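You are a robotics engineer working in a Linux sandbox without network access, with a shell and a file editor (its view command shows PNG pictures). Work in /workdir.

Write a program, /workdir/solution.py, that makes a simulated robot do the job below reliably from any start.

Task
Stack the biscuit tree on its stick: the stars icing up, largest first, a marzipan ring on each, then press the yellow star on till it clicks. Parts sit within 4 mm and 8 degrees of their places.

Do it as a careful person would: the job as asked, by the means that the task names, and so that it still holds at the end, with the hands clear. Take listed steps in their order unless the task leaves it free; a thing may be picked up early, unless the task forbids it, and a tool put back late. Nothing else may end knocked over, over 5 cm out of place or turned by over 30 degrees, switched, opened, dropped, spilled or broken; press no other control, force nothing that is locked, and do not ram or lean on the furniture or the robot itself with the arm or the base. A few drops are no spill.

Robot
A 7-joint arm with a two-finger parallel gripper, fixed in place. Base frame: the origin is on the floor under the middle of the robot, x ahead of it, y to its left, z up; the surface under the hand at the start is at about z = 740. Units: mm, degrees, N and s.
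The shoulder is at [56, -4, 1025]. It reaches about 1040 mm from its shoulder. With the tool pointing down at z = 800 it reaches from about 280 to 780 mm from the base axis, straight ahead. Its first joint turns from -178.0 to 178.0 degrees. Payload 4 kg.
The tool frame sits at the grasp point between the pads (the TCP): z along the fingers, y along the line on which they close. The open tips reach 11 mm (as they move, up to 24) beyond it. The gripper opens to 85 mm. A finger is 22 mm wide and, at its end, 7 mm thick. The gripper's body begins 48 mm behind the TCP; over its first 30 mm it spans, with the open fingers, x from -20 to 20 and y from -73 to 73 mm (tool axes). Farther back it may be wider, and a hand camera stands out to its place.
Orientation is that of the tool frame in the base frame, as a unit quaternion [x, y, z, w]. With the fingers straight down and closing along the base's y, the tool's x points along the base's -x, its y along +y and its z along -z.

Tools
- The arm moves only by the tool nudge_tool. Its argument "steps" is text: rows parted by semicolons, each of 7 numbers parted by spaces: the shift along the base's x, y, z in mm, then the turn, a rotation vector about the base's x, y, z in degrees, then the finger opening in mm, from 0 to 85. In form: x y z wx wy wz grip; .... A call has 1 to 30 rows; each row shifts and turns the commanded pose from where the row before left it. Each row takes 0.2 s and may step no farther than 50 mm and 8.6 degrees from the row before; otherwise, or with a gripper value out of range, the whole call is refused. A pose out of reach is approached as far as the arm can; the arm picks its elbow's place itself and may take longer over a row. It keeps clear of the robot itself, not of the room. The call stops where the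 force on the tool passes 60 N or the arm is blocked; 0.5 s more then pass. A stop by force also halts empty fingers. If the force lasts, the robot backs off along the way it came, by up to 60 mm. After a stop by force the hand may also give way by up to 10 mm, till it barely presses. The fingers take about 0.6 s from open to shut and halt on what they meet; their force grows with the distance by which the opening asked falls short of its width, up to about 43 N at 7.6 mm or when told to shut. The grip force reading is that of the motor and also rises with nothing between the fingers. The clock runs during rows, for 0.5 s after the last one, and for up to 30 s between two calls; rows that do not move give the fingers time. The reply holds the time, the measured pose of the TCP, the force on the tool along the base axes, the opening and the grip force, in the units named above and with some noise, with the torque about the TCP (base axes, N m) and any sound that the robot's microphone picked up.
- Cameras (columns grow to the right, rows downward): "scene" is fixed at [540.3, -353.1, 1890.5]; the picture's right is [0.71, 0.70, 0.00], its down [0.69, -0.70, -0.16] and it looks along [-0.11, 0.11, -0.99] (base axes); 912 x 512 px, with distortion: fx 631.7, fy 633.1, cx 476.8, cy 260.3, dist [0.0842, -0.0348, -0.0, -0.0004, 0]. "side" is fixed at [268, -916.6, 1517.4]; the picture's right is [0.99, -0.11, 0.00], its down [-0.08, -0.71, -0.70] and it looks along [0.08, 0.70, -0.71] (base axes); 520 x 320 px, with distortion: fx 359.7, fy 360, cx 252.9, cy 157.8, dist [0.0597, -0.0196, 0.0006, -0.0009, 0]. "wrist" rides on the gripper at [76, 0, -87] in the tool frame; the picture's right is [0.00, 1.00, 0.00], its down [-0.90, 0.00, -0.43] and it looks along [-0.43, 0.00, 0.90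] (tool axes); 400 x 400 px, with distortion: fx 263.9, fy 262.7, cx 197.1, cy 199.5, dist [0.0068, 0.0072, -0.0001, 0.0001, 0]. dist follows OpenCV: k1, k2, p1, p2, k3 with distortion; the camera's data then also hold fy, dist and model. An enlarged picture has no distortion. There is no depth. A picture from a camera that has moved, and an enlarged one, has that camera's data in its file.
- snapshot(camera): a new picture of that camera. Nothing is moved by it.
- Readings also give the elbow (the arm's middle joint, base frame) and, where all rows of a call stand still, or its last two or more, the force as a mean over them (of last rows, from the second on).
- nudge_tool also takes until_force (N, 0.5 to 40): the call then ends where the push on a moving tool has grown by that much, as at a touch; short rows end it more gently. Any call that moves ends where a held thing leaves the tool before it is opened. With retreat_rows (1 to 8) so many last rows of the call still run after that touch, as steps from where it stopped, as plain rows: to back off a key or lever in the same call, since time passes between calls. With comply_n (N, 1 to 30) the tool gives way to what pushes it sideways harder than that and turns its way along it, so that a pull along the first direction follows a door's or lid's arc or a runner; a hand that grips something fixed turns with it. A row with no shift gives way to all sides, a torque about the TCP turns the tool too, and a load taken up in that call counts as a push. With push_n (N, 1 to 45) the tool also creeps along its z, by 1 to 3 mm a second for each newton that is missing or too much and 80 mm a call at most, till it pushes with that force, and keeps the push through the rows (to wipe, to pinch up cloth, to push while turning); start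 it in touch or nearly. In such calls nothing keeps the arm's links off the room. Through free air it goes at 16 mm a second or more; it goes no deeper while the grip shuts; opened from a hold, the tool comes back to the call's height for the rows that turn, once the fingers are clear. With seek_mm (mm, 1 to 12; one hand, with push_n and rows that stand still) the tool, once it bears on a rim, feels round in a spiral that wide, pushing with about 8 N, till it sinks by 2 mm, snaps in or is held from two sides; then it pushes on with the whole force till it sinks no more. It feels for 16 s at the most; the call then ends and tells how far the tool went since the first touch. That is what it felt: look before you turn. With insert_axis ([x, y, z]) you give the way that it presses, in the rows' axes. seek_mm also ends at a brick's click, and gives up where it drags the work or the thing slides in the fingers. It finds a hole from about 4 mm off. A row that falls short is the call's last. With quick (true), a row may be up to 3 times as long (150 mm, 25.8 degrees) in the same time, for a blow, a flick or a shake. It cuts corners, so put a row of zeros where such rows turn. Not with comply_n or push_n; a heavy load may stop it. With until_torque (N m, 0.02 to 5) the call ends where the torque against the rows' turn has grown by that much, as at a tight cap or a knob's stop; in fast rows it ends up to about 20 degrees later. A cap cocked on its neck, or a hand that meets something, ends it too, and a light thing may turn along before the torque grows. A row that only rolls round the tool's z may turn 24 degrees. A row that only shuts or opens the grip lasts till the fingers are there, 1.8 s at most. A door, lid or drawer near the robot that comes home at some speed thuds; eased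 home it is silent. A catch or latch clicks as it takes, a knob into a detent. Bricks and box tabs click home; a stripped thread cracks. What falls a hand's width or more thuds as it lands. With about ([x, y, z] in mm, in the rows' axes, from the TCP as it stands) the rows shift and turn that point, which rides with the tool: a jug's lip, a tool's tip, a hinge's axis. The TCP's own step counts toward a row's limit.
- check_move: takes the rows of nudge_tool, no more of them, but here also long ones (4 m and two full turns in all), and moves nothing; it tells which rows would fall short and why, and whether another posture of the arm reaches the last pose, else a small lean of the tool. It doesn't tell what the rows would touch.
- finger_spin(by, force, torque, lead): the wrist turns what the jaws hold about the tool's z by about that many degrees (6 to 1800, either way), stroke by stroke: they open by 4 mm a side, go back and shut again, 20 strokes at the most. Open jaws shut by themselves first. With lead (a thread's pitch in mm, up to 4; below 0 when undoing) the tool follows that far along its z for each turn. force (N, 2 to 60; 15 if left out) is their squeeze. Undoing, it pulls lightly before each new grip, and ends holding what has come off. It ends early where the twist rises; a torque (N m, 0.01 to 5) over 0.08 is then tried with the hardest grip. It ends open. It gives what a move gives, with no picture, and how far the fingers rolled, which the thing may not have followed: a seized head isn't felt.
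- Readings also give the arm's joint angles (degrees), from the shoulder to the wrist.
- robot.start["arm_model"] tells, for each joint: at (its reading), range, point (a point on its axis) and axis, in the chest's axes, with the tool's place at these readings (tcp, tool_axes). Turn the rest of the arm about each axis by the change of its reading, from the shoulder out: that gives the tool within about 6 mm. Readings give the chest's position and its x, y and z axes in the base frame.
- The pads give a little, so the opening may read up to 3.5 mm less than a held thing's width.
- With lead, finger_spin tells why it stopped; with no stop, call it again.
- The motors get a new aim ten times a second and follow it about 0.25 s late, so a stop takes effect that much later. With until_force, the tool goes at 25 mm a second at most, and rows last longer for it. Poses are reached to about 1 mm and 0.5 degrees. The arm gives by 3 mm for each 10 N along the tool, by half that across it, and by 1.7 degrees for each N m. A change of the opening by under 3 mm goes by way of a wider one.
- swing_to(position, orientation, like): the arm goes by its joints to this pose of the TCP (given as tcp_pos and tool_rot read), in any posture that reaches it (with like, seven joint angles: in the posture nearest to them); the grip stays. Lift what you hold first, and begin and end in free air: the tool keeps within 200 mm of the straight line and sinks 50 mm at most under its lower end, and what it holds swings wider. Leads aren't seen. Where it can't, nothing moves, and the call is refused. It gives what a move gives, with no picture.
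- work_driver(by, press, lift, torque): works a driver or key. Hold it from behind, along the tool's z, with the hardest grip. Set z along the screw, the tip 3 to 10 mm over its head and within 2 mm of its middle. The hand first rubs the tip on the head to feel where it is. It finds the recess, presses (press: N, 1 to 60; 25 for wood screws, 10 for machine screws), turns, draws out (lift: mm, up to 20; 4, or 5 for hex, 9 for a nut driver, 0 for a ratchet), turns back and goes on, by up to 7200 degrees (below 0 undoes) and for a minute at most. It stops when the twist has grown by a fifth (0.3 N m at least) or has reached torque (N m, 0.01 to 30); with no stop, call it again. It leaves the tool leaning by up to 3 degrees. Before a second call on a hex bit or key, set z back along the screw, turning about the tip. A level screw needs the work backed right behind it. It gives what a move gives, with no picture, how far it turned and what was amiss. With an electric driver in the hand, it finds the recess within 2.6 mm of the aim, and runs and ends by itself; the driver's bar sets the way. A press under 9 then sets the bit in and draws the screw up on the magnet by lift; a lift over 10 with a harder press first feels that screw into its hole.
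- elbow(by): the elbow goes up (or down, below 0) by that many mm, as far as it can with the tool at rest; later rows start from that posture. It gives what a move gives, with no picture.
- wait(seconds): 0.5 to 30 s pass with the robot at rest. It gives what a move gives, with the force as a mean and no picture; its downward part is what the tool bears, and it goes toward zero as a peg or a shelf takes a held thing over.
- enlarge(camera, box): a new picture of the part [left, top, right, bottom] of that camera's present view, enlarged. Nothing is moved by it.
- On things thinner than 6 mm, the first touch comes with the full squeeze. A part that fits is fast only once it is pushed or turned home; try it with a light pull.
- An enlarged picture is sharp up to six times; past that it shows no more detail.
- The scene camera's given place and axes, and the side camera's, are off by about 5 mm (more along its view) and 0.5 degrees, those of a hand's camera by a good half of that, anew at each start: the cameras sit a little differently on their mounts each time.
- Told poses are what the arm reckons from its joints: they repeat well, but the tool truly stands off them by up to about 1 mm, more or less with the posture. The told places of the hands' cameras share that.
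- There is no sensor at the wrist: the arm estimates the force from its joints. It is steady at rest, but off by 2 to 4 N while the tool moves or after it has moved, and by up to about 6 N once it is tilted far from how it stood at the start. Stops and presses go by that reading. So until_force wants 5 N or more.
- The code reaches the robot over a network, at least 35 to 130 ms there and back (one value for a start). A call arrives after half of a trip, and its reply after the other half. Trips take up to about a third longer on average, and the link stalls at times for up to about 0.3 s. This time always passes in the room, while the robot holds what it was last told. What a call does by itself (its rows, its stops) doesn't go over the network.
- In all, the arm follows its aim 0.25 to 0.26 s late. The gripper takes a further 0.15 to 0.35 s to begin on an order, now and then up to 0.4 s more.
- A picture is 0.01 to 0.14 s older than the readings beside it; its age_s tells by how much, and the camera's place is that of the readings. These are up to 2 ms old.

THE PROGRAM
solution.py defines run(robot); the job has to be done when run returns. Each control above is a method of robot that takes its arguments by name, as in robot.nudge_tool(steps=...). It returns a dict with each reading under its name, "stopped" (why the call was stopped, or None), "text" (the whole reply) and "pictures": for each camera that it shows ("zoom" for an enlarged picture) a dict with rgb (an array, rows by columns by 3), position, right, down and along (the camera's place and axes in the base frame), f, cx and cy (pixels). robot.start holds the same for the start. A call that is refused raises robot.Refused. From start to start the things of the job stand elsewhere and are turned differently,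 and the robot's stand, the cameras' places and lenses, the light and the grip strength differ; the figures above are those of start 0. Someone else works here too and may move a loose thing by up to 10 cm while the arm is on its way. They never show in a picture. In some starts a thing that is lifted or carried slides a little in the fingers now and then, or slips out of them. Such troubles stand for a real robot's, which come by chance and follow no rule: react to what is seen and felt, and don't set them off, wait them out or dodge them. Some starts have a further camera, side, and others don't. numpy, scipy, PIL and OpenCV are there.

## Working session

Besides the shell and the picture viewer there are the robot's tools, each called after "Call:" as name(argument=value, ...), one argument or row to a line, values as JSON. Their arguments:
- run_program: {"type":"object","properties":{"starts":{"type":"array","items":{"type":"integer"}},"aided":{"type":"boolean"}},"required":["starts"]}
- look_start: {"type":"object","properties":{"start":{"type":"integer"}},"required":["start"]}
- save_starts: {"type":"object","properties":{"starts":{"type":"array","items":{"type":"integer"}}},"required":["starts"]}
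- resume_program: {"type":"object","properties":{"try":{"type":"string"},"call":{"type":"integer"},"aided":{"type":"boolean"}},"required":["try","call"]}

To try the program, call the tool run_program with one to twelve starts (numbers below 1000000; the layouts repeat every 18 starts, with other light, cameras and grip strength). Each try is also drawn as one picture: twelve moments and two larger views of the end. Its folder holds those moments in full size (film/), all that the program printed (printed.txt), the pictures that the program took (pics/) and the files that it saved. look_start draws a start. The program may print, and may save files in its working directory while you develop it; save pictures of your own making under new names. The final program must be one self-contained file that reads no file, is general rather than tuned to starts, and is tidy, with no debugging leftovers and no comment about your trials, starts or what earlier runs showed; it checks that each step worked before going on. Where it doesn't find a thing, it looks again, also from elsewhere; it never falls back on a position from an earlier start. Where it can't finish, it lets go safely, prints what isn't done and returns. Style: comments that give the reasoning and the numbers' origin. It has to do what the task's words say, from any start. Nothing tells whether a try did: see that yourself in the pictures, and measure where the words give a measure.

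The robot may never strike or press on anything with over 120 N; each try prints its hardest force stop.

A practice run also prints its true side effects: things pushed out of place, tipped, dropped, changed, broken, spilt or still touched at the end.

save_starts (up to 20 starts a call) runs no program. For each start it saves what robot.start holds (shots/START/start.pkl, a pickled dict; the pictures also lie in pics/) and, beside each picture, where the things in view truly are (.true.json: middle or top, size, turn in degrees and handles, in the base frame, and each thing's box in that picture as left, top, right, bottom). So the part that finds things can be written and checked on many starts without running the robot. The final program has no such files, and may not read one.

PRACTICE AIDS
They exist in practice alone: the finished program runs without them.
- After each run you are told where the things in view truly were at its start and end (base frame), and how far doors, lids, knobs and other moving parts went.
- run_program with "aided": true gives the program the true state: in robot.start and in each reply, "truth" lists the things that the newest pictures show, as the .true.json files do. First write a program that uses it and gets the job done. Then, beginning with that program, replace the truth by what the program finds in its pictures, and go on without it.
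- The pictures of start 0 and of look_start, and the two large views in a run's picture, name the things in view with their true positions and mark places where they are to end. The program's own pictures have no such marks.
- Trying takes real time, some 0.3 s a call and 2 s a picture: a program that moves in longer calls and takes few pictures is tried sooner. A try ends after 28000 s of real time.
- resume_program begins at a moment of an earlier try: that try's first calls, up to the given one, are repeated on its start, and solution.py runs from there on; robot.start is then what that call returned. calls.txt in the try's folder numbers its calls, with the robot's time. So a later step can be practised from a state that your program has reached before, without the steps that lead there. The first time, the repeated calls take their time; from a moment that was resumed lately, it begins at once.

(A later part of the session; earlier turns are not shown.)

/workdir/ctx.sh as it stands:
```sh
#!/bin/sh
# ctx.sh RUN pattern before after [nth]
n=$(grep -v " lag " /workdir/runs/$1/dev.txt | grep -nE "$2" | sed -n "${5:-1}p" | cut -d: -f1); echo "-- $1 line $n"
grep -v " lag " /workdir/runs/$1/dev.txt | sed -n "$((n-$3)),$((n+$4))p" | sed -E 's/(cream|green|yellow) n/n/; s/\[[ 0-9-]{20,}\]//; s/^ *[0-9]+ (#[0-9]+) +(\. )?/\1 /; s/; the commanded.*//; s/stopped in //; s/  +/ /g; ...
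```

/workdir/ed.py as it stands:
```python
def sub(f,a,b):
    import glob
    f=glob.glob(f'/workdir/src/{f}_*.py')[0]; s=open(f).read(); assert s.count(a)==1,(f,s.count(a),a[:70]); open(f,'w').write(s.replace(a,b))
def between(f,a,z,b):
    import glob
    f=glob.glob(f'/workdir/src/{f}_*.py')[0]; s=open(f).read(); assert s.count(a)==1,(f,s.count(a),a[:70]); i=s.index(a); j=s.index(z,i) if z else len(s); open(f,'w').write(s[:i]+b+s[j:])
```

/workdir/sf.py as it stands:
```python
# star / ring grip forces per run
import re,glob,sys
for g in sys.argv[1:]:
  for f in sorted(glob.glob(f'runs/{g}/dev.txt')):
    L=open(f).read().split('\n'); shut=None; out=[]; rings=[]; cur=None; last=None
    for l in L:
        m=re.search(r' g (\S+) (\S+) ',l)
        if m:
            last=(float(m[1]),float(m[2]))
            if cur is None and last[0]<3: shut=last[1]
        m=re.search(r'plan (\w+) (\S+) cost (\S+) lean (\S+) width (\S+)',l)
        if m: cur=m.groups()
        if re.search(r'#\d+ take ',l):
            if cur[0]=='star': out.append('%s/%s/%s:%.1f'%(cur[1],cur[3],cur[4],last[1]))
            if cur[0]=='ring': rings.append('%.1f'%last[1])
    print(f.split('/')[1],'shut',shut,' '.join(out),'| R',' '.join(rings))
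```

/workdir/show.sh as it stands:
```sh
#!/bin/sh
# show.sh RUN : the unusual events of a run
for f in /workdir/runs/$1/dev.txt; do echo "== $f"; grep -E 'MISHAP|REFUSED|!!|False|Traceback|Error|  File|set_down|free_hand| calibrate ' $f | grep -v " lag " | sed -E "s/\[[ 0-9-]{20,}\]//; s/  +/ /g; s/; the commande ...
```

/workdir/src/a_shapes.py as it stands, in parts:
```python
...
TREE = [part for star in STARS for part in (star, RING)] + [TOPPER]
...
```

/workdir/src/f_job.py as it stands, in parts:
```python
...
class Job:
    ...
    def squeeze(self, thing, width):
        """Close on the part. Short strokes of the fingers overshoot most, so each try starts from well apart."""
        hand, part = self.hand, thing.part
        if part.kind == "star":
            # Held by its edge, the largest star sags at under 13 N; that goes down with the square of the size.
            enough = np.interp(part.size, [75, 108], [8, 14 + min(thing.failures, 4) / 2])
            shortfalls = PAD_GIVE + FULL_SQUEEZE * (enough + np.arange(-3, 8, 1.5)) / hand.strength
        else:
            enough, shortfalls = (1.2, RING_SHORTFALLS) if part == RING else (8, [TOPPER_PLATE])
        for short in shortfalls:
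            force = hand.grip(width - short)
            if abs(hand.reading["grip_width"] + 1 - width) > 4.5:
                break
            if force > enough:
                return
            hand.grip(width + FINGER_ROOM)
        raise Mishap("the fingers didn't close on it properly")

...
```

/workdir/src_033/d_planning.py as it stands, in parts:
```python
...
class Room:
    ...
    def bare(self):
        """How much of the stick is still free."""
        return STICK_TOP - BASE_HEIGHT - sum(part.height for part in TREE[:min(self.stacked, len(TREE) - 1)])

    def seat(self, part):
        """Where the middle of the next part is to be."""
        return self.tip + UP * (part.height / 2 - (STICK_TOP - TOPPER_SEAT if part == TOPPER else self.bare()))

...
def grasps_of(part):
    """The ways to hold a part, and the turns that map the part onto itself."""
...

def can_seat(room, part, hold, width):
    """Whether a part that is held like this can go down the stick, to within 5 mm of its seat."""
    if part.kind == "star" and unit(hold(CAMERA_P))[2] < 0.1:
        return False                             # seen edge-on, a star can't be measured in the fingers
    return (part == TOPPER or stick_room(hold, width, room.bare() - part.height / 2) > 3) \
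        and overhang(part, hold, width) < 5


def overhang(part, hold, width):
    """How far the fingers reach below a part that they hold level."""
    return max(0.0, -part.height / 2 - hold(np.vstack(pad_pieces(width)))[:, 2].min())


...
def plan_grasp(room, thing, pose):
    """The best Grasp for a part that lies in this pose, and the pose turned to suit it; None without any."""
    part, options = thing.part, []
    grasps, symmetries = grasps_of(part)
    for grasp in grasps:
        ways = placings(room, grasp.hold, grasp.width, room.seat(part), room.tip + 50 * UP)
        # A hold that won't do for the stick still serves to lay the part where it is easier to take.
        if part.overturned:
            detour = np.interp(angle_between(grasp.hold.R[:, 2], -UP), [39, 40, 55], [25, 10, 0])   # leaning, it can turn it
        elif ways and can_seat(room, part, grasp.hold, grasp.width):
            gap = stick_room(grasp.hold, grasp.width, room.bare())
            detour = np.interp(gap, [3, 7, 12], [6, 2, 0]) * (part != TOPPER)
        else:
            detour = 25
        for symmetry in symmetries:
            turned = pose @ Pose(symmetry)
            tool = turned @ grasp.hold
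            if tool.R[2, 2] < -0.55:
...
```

```bash
cd /workdir && cp -r src src_036; ./show.sh '036_*' 170 | grep -vE "free_hand|add False|calibrate|heard: snap|REFUSED"; python3 sf.py '036_*'; cat > of.py <<'E'
import re,glob,sys,numpy as np
from collections import defaultdict
np.set_printoptions(precision=2,suppress=True,linewidth=200)
S=defaultdict(list)
for f in sorted(glob.glob(f'runs/{sys.argv[1]}/dev.txt')):
    for m in re.finditer(r'sinks (\w+) (\w+) z (\S+) slid \[(.*?)\] tilt (\S+) off \[(.*?)\] aim \[(.*?)\]',open(f).read()):
        S[m[2],float(m[3])>-7.2].append([float(x) for x in m[6].split()[:2]+m[7].split()[:2]+[m[5]]])
for k,a in sorted(S.items(),key=lambda x:x[0][1]):
    a=np.array(a); print(k,len(a),'mean',a.mean(0),'sd',a.std(0),'max',abs(a).max(0))
E
python3 of.py '036_*'
```

```text
== /workdir/runs/036_start101/dev.txt
 263 #217 MISHAP take the fingers didn't close on it properly | 67_reach_for_3 cream n2 m0.91 p[378.9 -87.4 746.3] d[-0.4 0.4 0.3] tilt0.8
 558 #457 MISHAP take the fingers didn't close on it properly | 131_reach_for_8 green n2 m0.87 p[ 302.9 -467.8 758. ] d[-0.6 -0.1 0.2] tilt27.0
== /workdir/runs/036_start102/dev.txt
 403 #313 MISHAP reach_for it is no longer where it was | 103_reach_for_6 green n2 m0.07 p[ 751.9 -191.6 759.3] d[ 0.2 10.2 -3.6] tilt0.9
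 765 #590 MISHAP sight it slipped out of the fingers | 179_sight_12 green n1 m0.00 p[ 541.9 -257.5 956.2] d[0. 0. 0.] tilt0.1
 765 #590 MISHAP over_tip it slipped out of the fingers | 179_sight_12 green n1 m0.00 p[ 541.9 -257.5 956.2] d[0. 0. 0.] tilt0.1
 765 #591 MISHAP sight it slipped out of the fingers | 180_sight_12 green n1 m0.00 p[ 541.9 -257.7 956.3] d[0. 0. 0.] tilt0.1
== /workdir/runs/036_start103/dev.txt
 650 #475 sinks False star58 z -5.7 slid [0.87 0.01 -0.60] tilt 8.2 off [0.42 -0.26 -0.57] aim [0.64 0.15 -0.70]
== /workdir/runs/036_start104/dev.txt
== /workdir/runs/036_start105/dev.txt
 433 #332 . nudge [660.2, -173.6, 841.4] F [-0.7, 1.7, 0.6] g 39.2 0.0 !! stopped in row 13: the held thing left the tool
 437 #332 MISHAP over_tip a move was cut short (stopped in row 13: the held thing left the tool) | 105_follow_stand_6 red n1 m0.65 p[ 459.6 -155.6 739.9] d[-0. -0. 0.] ti
 437 #333 MISHAP sight it slipped out of the fingers | 106_sight_6 green n1 m0.00 p[ 661.4 -207.6 818.2] d[0. 0. 0.] tilt3.4
 444 #339 sees_seated False 108_sees_seated_6 green n6 m0.08 p[ 459.2 -155.2 828.8] d[-0.5 0.4 -2.1] tilt5.0
 450 #342 sees_seated False 110_sees_seated_6 green n6 m0.08 p[ 460. -155.2 830.1] d[ 0.3 0.4 -0.8] tilt3.7
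 632 #491 MISHAP over_tip it is held so that it can't go down the stick | 154_follow_stand_9 red n1 m0.69 p[ 459.7 -155.5 739.9] d[0.1 0.1 0. ] tilt0.0
 643 #496 set_down None
== /workdir/runs/036_start106/dev.txt
 192 #151 MISHAP take the fingers didn't close on it properly | 46_reach_for_2 green n2 m0.87 p[ 435.2 -473.8 762.9] d[ 0.3 -0.4 -0. ] tilt0.2
 756 #592 . nudge [544.7, -37.6, 767.8] F [-0.2, -1.6, 2.4] g 22.8 1.1 !! stopped in row 1: the held thing left the tool
== /workdir/runs/036_start39/dev.txt
== /workdir/runs/036_start47/dev.txt
 182 #125 MISHAP reach_for it is no longer where it was | 48_reach_for_2 green n2 m0.06 p[ 198.9 -391.6 749.2] d[-13.3 1.3 -4.7] tilt14.4
 499 #375 . nudge [535.9, -265.1, 956.4] F [0.4, 0.4, 1.2] g 63.6 0.1 !! heard: thud stopped in row 24: the held thing left the tool
 504 #375 MISHAP over_tip a move was cut short (stopped in row 24: the held thing left the tool) | 137_follow_stand_8 red n1 m0.66 p[ 579.7 -182.7 739.9] d[-0. 0.1 -0. ] 
 504 #376 MISHAP sight it slipped out of the fingers | 138_sight_8 green n1 m0.00 p[ 535.1 -265.6 939.5] d[0. 0. 0.] tilt6.7
 510 #382 sees_seated False 140_sees_seated_8 green n6 m0.08 p[ 579.8 -183. 853.1] d[ 0.1 -0.2 0.2] tilt1.4
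 519 #386 sees_seated False 142_sees_seated_8 green n6 m0.08 p[ 580.2 -183.9 853. ] d[ 0.5 -1.2 0. ] tilt2.9
 608 #443 . nudge [185.4, -268.9, 766.7] F [1.8, -0.3, -0.2] g 23.2 2.2 !! stopped in row 1: the held thing left the tool
 694 #507 . nudge [418.9, -486.4, 767.6] F [0.1, -0.4, -1.3] g 23.5 0.9 !! stopped in row 1: the held thing left the tool
 700 #512 . nudge [418.8, -486.3, 767.7] F [0.2, 0.0, -1.2] g 23.2 2.5 !! stopped in row 1: the held thing left the tool
 795 #587 . nudge [976.9, -6.6, 769.5] F [0.5, -0.7, 1.4] g 22.4 1.9 !! stopped in row 1: the held thing left the tool
036_start101 shut 22.6 108/20/57:15.2 98/20/52:11.8 88/20/47:12.2 78/25/42:8.2 68/40/68:8.6 58/30/58:8.5 48/25/48:8.5 | R 2.9 1.7 1.7 2.1 2.6 3.0 3.1
036_start102 shut 19.4 108/20/57:14.0 98/20/52:14.0 88/20/47:11.9 78/25/42:8.9 68/40/68:8.7 58/25/58:9.4 48/25/48:8.8 | R 1.2 2.2 2.3 1.7 1.9 2.0 1.6
036_start103 shut 22.0 108/20/57:15.7 98/20/52:12.8 88/20/47:13.2 78/25/42:10.2 68/40/68:10.3 58/25/58:10.1 48/25/48:10.2 | R 2.3 1.6 2.2 1.4 0.9 1.6 2.5
036_start104 shut 29.5 108/20/57:15.4 98/20/52:15.5 88/25/47:11.0 78/25/42:11.5 68/40/68:8.3 58/25/58:10.8 48/-45/48:11.4 | R 1.8 2.9 3.7 1.4 2.5 2.3 2.8
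036_start105 shut 26.9 108/20/57:15.9 98/20/52:12.9 88/20/47:12.7 78/25/42:9.4 78/25/42:9.4 68/30/37:9.3 58/25/58:8.8 48/25/48:9.3 | R 2.5 3.9 2.1 2.2 1.7 2.6 2.5 2.1
036_start106 shut 23.5 108/20/57:16.6 98/20/52:14.2 88/25/47:11.2 78/25/42:10.7 68/30/37:7.9 58/40/58:11.1 48/25/48:8.6 | R 1.5 3.1 1.7 1.4 1.1 1.7 1.4
036_start39 shut 18.4 108/20/57:17.1 98/20/52:13.0 88/20/47:9.9 78/35/42:8.4 68/40/68:8.4 58/25/58:8.0 48/45/48:8.9 | R 2.5 2.5 1.9 1.9 2.2 1.7 1.3
036_start47 shut 17.4 108/20/57:16.8 98/20/52:12.8 88/20/47:12.3 78/25/42:9.8 68/40/68:8.3 68/40/68:8.4 58/30/58:8.8 48/25/48:10.1 | R 1.7 2.0 1.7 2.1 2.7 2.5 1.5
('star108', False) 82 mean [-0.04 -0.    0.23 -0.14  0.06] sd [0.33 0.38 0.31 0.27 0.07] max [0.93 0.84 0.58 0.92 0.3 ]
('star98', False) 72 mean [ 0.05 -0.04  0.34  0.07  0.06] sd [0.33 0.29 0.34 0.21 0.06] max [0.82 0.59 0.68 0.66 0.2 ]
('star88', False) 62 mean [ 0.05  0.02  0.43 -0.08  0.07] sd [0.31 0.37 0.37 0.24 0.09] max [0.74 0.88 0.95 0.44 0.4 ]
('star78', False) 48 mean [ 0.13 -0.01  0.82  0.02  0.06] sd [0.29 0.29 0.18 0.22 0.09] max [0.8  0.65 1.19 0.47 0.4 ]
('star68', False) 40 mean [ 0.21  0.03  0.8  -0.    0.1 ] sd [0.26 0.32 0.28 0.31 0.09] max [0.89 0.67 1.12 0.7  0.4 ]
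('star58', False) 29 mean [ 0.15  0.02  0.7  -0.11  0.09] sd [0.34 0.33 0.55 0.34 0.11] max [0.85 0.61 1.36 0.71 0.5 ]
('star48', False) 14 mean [ 0.18 -0.04  0.52 -0.04  0.09] sd [0.29 0.23 0.52 0.19 0.12] max [0.7  0.41 1.   0.31 0.4 ]
('star108', True) 8 mean [ 0.17 -0.06  0.23 -0.18  0.06] sd [0.3  0.34 0.31 0.29 0.05] max [0.59 0.58 0.58 0.92 0.1 ]
('ring24', True) 56 mean [ 0.06 -0.08  0.45 -0.07  0.12] sd [0.31 0.37 0.46 0.36 0.93] max [0.98 1.04 1.69 0.76 7.  ]
('star98', True) 8 mean [-0.24 -0.06  0.35  0.04  0.  ] sd [0.35 0.4  0.34 0.16 0.  ] max [0.67 0.71 0.68 0.27 0.  ]
('star88', True) 8 mean [ 0.14 -0.1   0.42 -0.03  0.03] sd [0.41 0.35 0.36 0.2  0.04] max [0.71 0.89 0.95 0.42 0.1 ]
('star78', True) 8 mean [ 0.2  -0.18  0.82 -0.    0.01] sd [0.38 0.38 0.18 0.2  0.03] max [0.96 0.95 1.19 0.43 0.1 ]
('star68', True) 8 mean [0.21 0.05 0.8  0.05 0.05] sd [0.31 0.29 0.28 0.3  0.05] max [0.62 0.54 1.12 0.71 0.1 ]
('star58', True) 9 mean [ 0.19 -0.22  0.7  -0.03  1.11] sd [0.46 0.36 0.5  0.34 2.55] max [1.11 0.62 1.36 0.71 8.2 ]
('star48', True) 7 mean [ 0.27  0.01  0.52 -0.04  0.21] sd [0.32 0.21 0.51 0.2  0.29] max [0.82 0.4  1.   0.31 0.9 ]
('topper41', True) 8 mean [ 0.11  0.   -0.39 -0.04  0.15] sd [0.38 0.27 0.36 0.21 0.07] max [0.82 0.54 1.08 0.39 0.3 ]
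```

```bash
cd /workdir && for a in "036_start101 1" "036_start101 2" "036_start106 1"; do set -- $a; W=110 ./ctx.sh $1 "MISHAP take" 22 0 $2 | grep -E "^--|nudge|plan" | sed -E 's/nudge \[.*\] g//' | tr '\n' ';'; echo; W=150 ./ctx.sh $1 "MISHAP take" 0 30 $2 | grep -E "inspect|reach_for|plan" | head -4; done; W=140 ./ctx.sh 036_start105 "can't go down" 8 0
```

```text
-- 036_start101 line 248;#196  34.8 0.0 ;#197  34.8 0.1 ;#198  22.1 0.1 ;#199  22.1 0.1 ;#200  34.8 0.0 ;#201  34.8 0.0 ;#202  22.1 0.1 ;#203  22.1 0.1 ;#204  34.8 0.1 ;#205  34.8 0.0 ;#206  22.1 0.0 ;#207  22.1 0.1 ;#208  34.8 0.1 ;#209  34.8 0.0 ;#210  20.9 0.0 ;#211  20.9 0.0 ;#212  34.8 0.1 ;#213  34.8 0.0 ;#214  20.9 0.0 ;#215  20.9 0.0 ;#216  34.8 0.0 ;#217  34.8 0.0 ;
#217 MISHAP take the fingers didn't close on it properly | 67_reach_for_3 n2 m0.91 p[378.9 -87.4 746.3] d[-0.4 0.4 0.3] tilt0.8
#224 inspect 69_inspect_3 n1 m1.00 p[289.8 -220.3 763.9] d[-0.3 -0. -0.1] tilt0.1
#224 plan ring 24.0 cost 2.5 lean 38 width 24 q[-63. 48. 0. 103. -22. 64. -17.]
#227 reach_for 70_reach_for_3 n2 m0.99 p[289.4 -219.9 764.2] d[-0.4 0.5 0.2] tilt0.7
-- 036_start101 line 528;#436  79.7 0.0 ;#437  66.7 5.1 ;#438  66.7 5.2 ;#439  79.2 0.1 ;#440  79.2 0.0 ;#441  66.7 5.4 ;#442  66.7 6.0 ;#443  79.2 0.0 ;#444  79.2 0.0 ;#445  66.5 7.1 ;#446  63.6 1.1 ;#447  63.6 1.6 ;#448  79.7 0.0 ;#449  79.7 0.1 ;#450  63.6 0.3 ;#451  63.6 0.5 ;#452  79.7 0.0 ;#453  79.7 0.1 ;#454  62.9 0.0 ;#455  62.9 0.1 ;#456  79.7 0.1 ;#457  79.7 0.0 ;
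#457 MISHAP take the fingers didn't close on it properly | 131_reach_for_8 n2 m0.87 p[302.9 -467.8 758. ] d[-0.6 -0.1 0.2] tilt27.0
#464 inspect 133_inspect_8 n3 m0.98 p[287. -475.9 752.9] d[1. 0.6 8. ] tilt17.8
#464 plan star 68 cost 2.2 lean 40 width 68 q[-92. 56. 0. 106. -81. 52. -43.]
#468 reach_for 134_reach_for_8 n2 m0.89 p[287.2 -476.3 754. ] d[0.2 -0.4 0.4] tilt18.0
-- 036_start106 line 168;#130  48.0 0.1 ;#131  48.0 0.1 ;#132  63.3 0.1 ;#133  63.3 0.0 ;#134  48.0 0.1 ;#135  48.0 0.1 ;#136  63.3 0.1 ;#137  63.3 0.1 ;#138  48.0 0.1 ;#139  48.0 0.0 ;#140  63.3 0.0 ;#141  63.3 0.0 ;#142  47.1 0.0 ;#143  47.1 0.1 ;#144  63.3 0.1 ;#145  63.3 0.0 ;#146  47.1 0.1 ;#147  47.1 0.0 ;#148  63.3 0.1 ;#149  63.3 0.1 ;#150  45.9 0.0 ;#151  45.9 0.1 ;
#151 MISHAP take the fingers didn't close on it properly | 46_reach_for_2 n2 m0.87 p[435.2 -473.8 762.9] d[0.3 -0.4 -0. ] tilt0.2
#157 inspect 47_inspect_2 red n1 m0.78 p[575.6 -321.2 739.7] d[-0.7 0.4 -0. ] tilt0.0
#160 inspect 49_inspect_2 n6 m0.96 p[591.6 -514.4 753.8] d[-0.3 0.3 8.9] tilt13.5
#165 inspect 52_inspect_2 n3 m0.93 p[383.2 -396.1 763.3] d[-0.1 0.2 -2.1] tilt0.6
-- 036_start105 line 574
#485 nudge [268.2, -333.5, 810.8] F [0.7, 0.4, 0.5] g 35.3 0.1 
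#486 nudge [268.2, -333.5, 810.8] F [0.3, 0.1, 0.4] g 35.3 0.0 
#487 nudge [267.3, -333.7, 766.2] F [-1.3, 1.7, 1.0] g 35.3 0.0 
#488 nudge [267.8, -334.0, 766.4] F [-0.3, 1.1, 0.8] g 22.9 1.5 
#489 nudge [267.7, -334.0, 766.4] F [0.1, 1.1, 0.5] g 22.9 1.3 
#490 nudge [267.6, -334.0, 806.6] F [0.6, 0.4, -0.8] g 22.9 1.7 
#490 take 153_reach_for_9 n2 m0.93 p[268.8 -335.1 746.1] d[-0.6 -0.1 0.1] tilt0.2
#491 follow_stand [459.6 -155.6 927.9] 154_follow_stand_9 red n1 m0.69 p[459.7 -155.5 739.9] d[0.1 0.1 0. ] tilt0.0
#491 MISHAP over_tip it is held so that it can't go down the stick | 154_follow_stand_9 red n1 m0.69 p[459.7 -155.5 739.9] d[0.1 0.1 0. ] ti
```

```bash
cd /workdir && python3 - <<'E'
from ed import *
sub('f',"(enough + np.arange(-3, 8, 1.5)) / hand.strength","np.arange(max(8, enough - 3), enough + 8, 1.5) / hand.strength")
sub('d','''def can_seat(room, part, hold, width):
    """Whether a part that is held like this can go down the stick, to within 5 mm of its seat."""''','''def can_seat(room, part, hold, width, spare=0.0):
    """Whether a part that is held like this can go down the stick, to within 5 mm of its seat, with so much to spare."""''')
sub('d','''room.bare() - part.height / 2) > 3) \\
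        and overhang(part, hold, width) < 5''','''room.bare() - part.height / 2) > 2.5 + spare) \\
        and overhang(part, hold, width) < 5 - spare''')
sub('d',"elif ways and can_seat(room, part, grasp.hold, grasp.width):","elif ways and can_seat(room, part, grasp.hold, grasp.width, spare=1):")
E
python3 - <<'E'
import os
os.chdir('/workdir')
exec(''.join(open('src/'+n).read() for n in sorted(os.listdir('src')) if n.endswith('.py')))
for p in TREE[:2]+TREE[-3:]: print(p.kind,sorted({round(overhang(p,g.hold,g.width),1) for g in grasps_of(p)[0]}))
E
./build.sh dev; cat src/a_shapes.py | sed -n '16,400p'
```

```text
star [0.0]
ring [0.0, np.float64(1.0)]
star [0.0]
ring [0.0, np.float64(1.0)]
topper [0.0, np.float64(7.0)]
1884 /workdir/solution.py
from scipy.spatial.transform import Rotation

# ---------------------------------------------------------------------------------------------- sizes
# The things' sizes are measured from enlarged pictures; the counter's height is the given one.
COUNTER = 740.0
BOARD = np.array([290.0, 220.0, 18.0])
BOARD_RIM = 5.0                                 # the wood that shows around the paper
BASE_RADIUS, BASE_HEIGHT = 70.0, 20.0
STICK_RADIUS, STICK_TOP = 4.0, 188.0            # the top is counted from the stand's foot
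STAR_SIZES = (108, 98, 88, 78, 68, 58, 48)      # from point to point
STAR_THICK = 10.0
RING_SIZE, RING_THICK = 24.0, 12.0
TOPPER_SIZE, TOPPER_HEIGHT = 41.0, 47.0         # "topper" is the yellow star
TOPPER_PLATE = 9.0                              # its thickness
TOPPER_SEAT = 175.5                             # its foot above the stand's foot once it is home

# The hand camera's nominal mount, from its data sheet: 25.5 degrees towards the fingers.
CAMERA_P = np.array([76.3, 0.0, -86.3])
CAMERA_R = np.array([[0, 1, 0], [-0.90259, 0, -0.43051], [-0.43051, 0, 0.90259]]).T
PAD_HALF, FULL_OPEN = 11.0, 85.0
REACH = 1100.0                                  # no part lies farther from the base than the fingertips get
UP = np.array([0.0, 0.0, 1.0])

Part = namedtuple("Part", "kind size height overturned", defaults=[False])
RING = Part("ring", RING_SIZE, RING_THICK)
TOPPER = Part("topper", TOPPER_SIZE, TOPPER_HEIGHT)
STARS = [Part("star", size, STAR_THICK) for size in STAR_SIZES]
LARGE_STARS = STARS[:4]                         # too wide for the fingers, so they are held by their edge
TREE = [part for star in STARS for part in (star, RING)] + [TOPPER]


# ---------------------------------------------------------------------------------------------- poses
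class Pose:
    def __init__(self, R=np.eye(3), p=(0, 0, 0)):
        self.R, self.p = np.array(R, float), np.array(p, float)

    def __matmul__(self, other):
        return Pose(self.R @ other.R, self.R @ other.p + self.p)

    def __call__(self, points):
        return np.asarray(points) @ self.R.T + self.p

    def inv(self):
        return Pose(self.R.T, -self.R.T @ self.p)

    def moved(self, shift):
        return Pose(self.R, self.p + shift)


def turn(vector):
    return cv2.Rodrigues(np.radians(np.array(vector, float)))[0]


def turn_of(R):
    return Rotation.from_matrix(R).as_rotvec(degrees=True)


def rx(angle):
    return turn([angle, 0, 0])


def ry(angle):
    return turn([0, angle, 0])


def rz(angle):
    return turn([0, 0, angle])


def norm(vector):
    return np.linalg.norm(vector, axis=-1)


def unit(vector):
    return vector / (norm(vector)[..., None] + 1e-12)


def wrap(angle):
    return (angle + 180) % 360 - 180


def bearing(vector):
    return np.degrees(np.arctan2(vector[..., 1], vector[..., 0]))


def angle_between(a, b):
    return np.degrees(np.arctan2(norm(np.cross(a, b)), a @ b))


def tipping(a, b):
    """The least rotation that takes direction a to direction b."""
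    return turn(unit(np.cross(a, b)) * angle_between(a, b))


# ---------------------------------------------------------------------------------------------- shapes
# A shape is a list of (colour, convex pieces); what is fitted is the outline of each colour's pieces.
def lathe(profile, sides=32):
    a = np.arange(sides) * 2 * np.pi / sides
    return np.vstack([np.c_[r * np.cos(a), r * np.sin(a), np.full(sides, z)] for r, z in profile])


def prism(outline, *levels):
    return np.array([[x, y, z] for z in levels for x, y in outline], float)


def ball(centre, radius):
    corners = np.mgrid[-1:2, -1:2, -1:2].reshape(3, -1).T
    return centre + radius * unit(corners)


def star_flank(size):
    """The two ends of one side of the point that lies along +x: its notch, and its 4 mm wide blunt tip."""
    notch = 0.267 * size
    return np.array([notch * 0.866, notch * 0.5]), np.array([size / 2, 2.0])


def star_point(notch, tip, *levels):
    return prism([(0, 0), notch, tip, (tip[0], -tip[1]), (notch[0], -notch[1])], *levels)


@lru_cache(None)
def shape_of(part):
    if part.kind == "ring":
        return [("cream", [lathe([(11.2, -6), (12.05, -5.1), (12.05, 5.1), (11.2, 6)])])]
    if part.kind == "topper":                   # all edges are bevelled by about 1 mm
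        point = np.vstack([star_point((8.1, 5.9), (20.5, 1.4), -3.6, 3.6), star_point((7.2, 5.2), (19.6, 0.8), -4.5, 4.5)])
        plate = [point @ (rx(90) @ rz(90 + 72 * i)).T + [0, 0, 3] for i in range(5)]
        socket = lathe([(9.2, -23.3), (9.9, -22.6), (9.9, -8.2), (8.5, -6.7)])
        return [("pale yellow", plate + [socket])]                       # its edges pale where they blur into paper
    notch, tip = star_flank(part.size)
    biscuit = np.vstack([star_point(notch - [0.1, 0.05], tip - [0.2, 0], -3.8, 4.0),
                         star_point(notch - [1.3, 0.75], tip - [1.3, 0.7], -4.9, 5.1)])
    icing = star_point(notch - [2.1, 1.2], tip - [4.7, 1.2], 5.0)                            # it leaves a border free
    layers = [("wood", biscuit)] if part.overturned else [("green", icing), ("baked", biscuit)]
    return [(colour, [point @ rz(60 * i).T for i in range(6)]) for colour, point in layers]


def stick_shape(length):
    """So much of the stick's upper end, from its tip."""
    return [("stick", [lathe([(STICK_RADIUS, -length), (STICK_RADIUS, -2.4), (2.2, 0)], 48)])]


BASE_SHAPE = [("red", [lathe([(BASE_RADIUS, 1), (BASE_RADIUS, BASE_HEIGHT - 2), (BASE_RADIUS - 2, BASE_HEIGHT)], 48)])]


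def tip_reach(opening):
    """How far the fingertips stand beyond the TCP. They swing on 57 mm links: 11 mm open, 24 mm shut."""
    return np.sqrt(57.15 ** 2 - (opening / 2 - 4.9) ** 2) - 33.0 + opening / FULL_OPEN


def block(xs, ys, *levels):
    return prism([(x, y) for x in xs for y in ys], *levels)


def pad_pieces(opening):
    """The finger pads in the tool frame, each 22 x 38 x 7 mm."""
    tip, half = tip_reach(opening), opening / 2
    return [block((PAD_HALF, -PAD_HALF), (s * half, s * (half + 7)), tip, tip - 38) for s in (1, -1)]


def finger_pieces(opening):
    """What hides things from the hand camera: the pads, the fingers behind them and the palm."""
    tip, half = tip_reach(opening), opening / 2
    pieces = pad_pieces(opening) + [block((20, -20), (45, -45), -48, -60)]
    for s in (1, -1):
        pieces += [block((8, -8), (s * (half + 6), s * (half + 13)), tip - 8, tip - 38),
                   np.vstack([block((18, -18), (s * half, s * (half + 28)), tip - 38),
                              block((20, -20), (s * (half / 2 + 3), s * (half + 36)), -60)])]
    return pieces


def body_pieces():
    """The rest of the hand: knuckles, the box on its back, the two cameras and the wrist."""
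    camera = [[x, y, z] for x, z in ((64, -95), (76, -116), (98, -104), (87, -83)) for y in (21, -21)]
    return [block((20, -20), (68, -68), -55, -100), block((-55, 32), (17, -17), -81, -119), np.array(camera, float),
            block((30, 79), (45, -45), -141, -163), lathe([(38, -100), (48, -170), (48, -350)], 8)]
```

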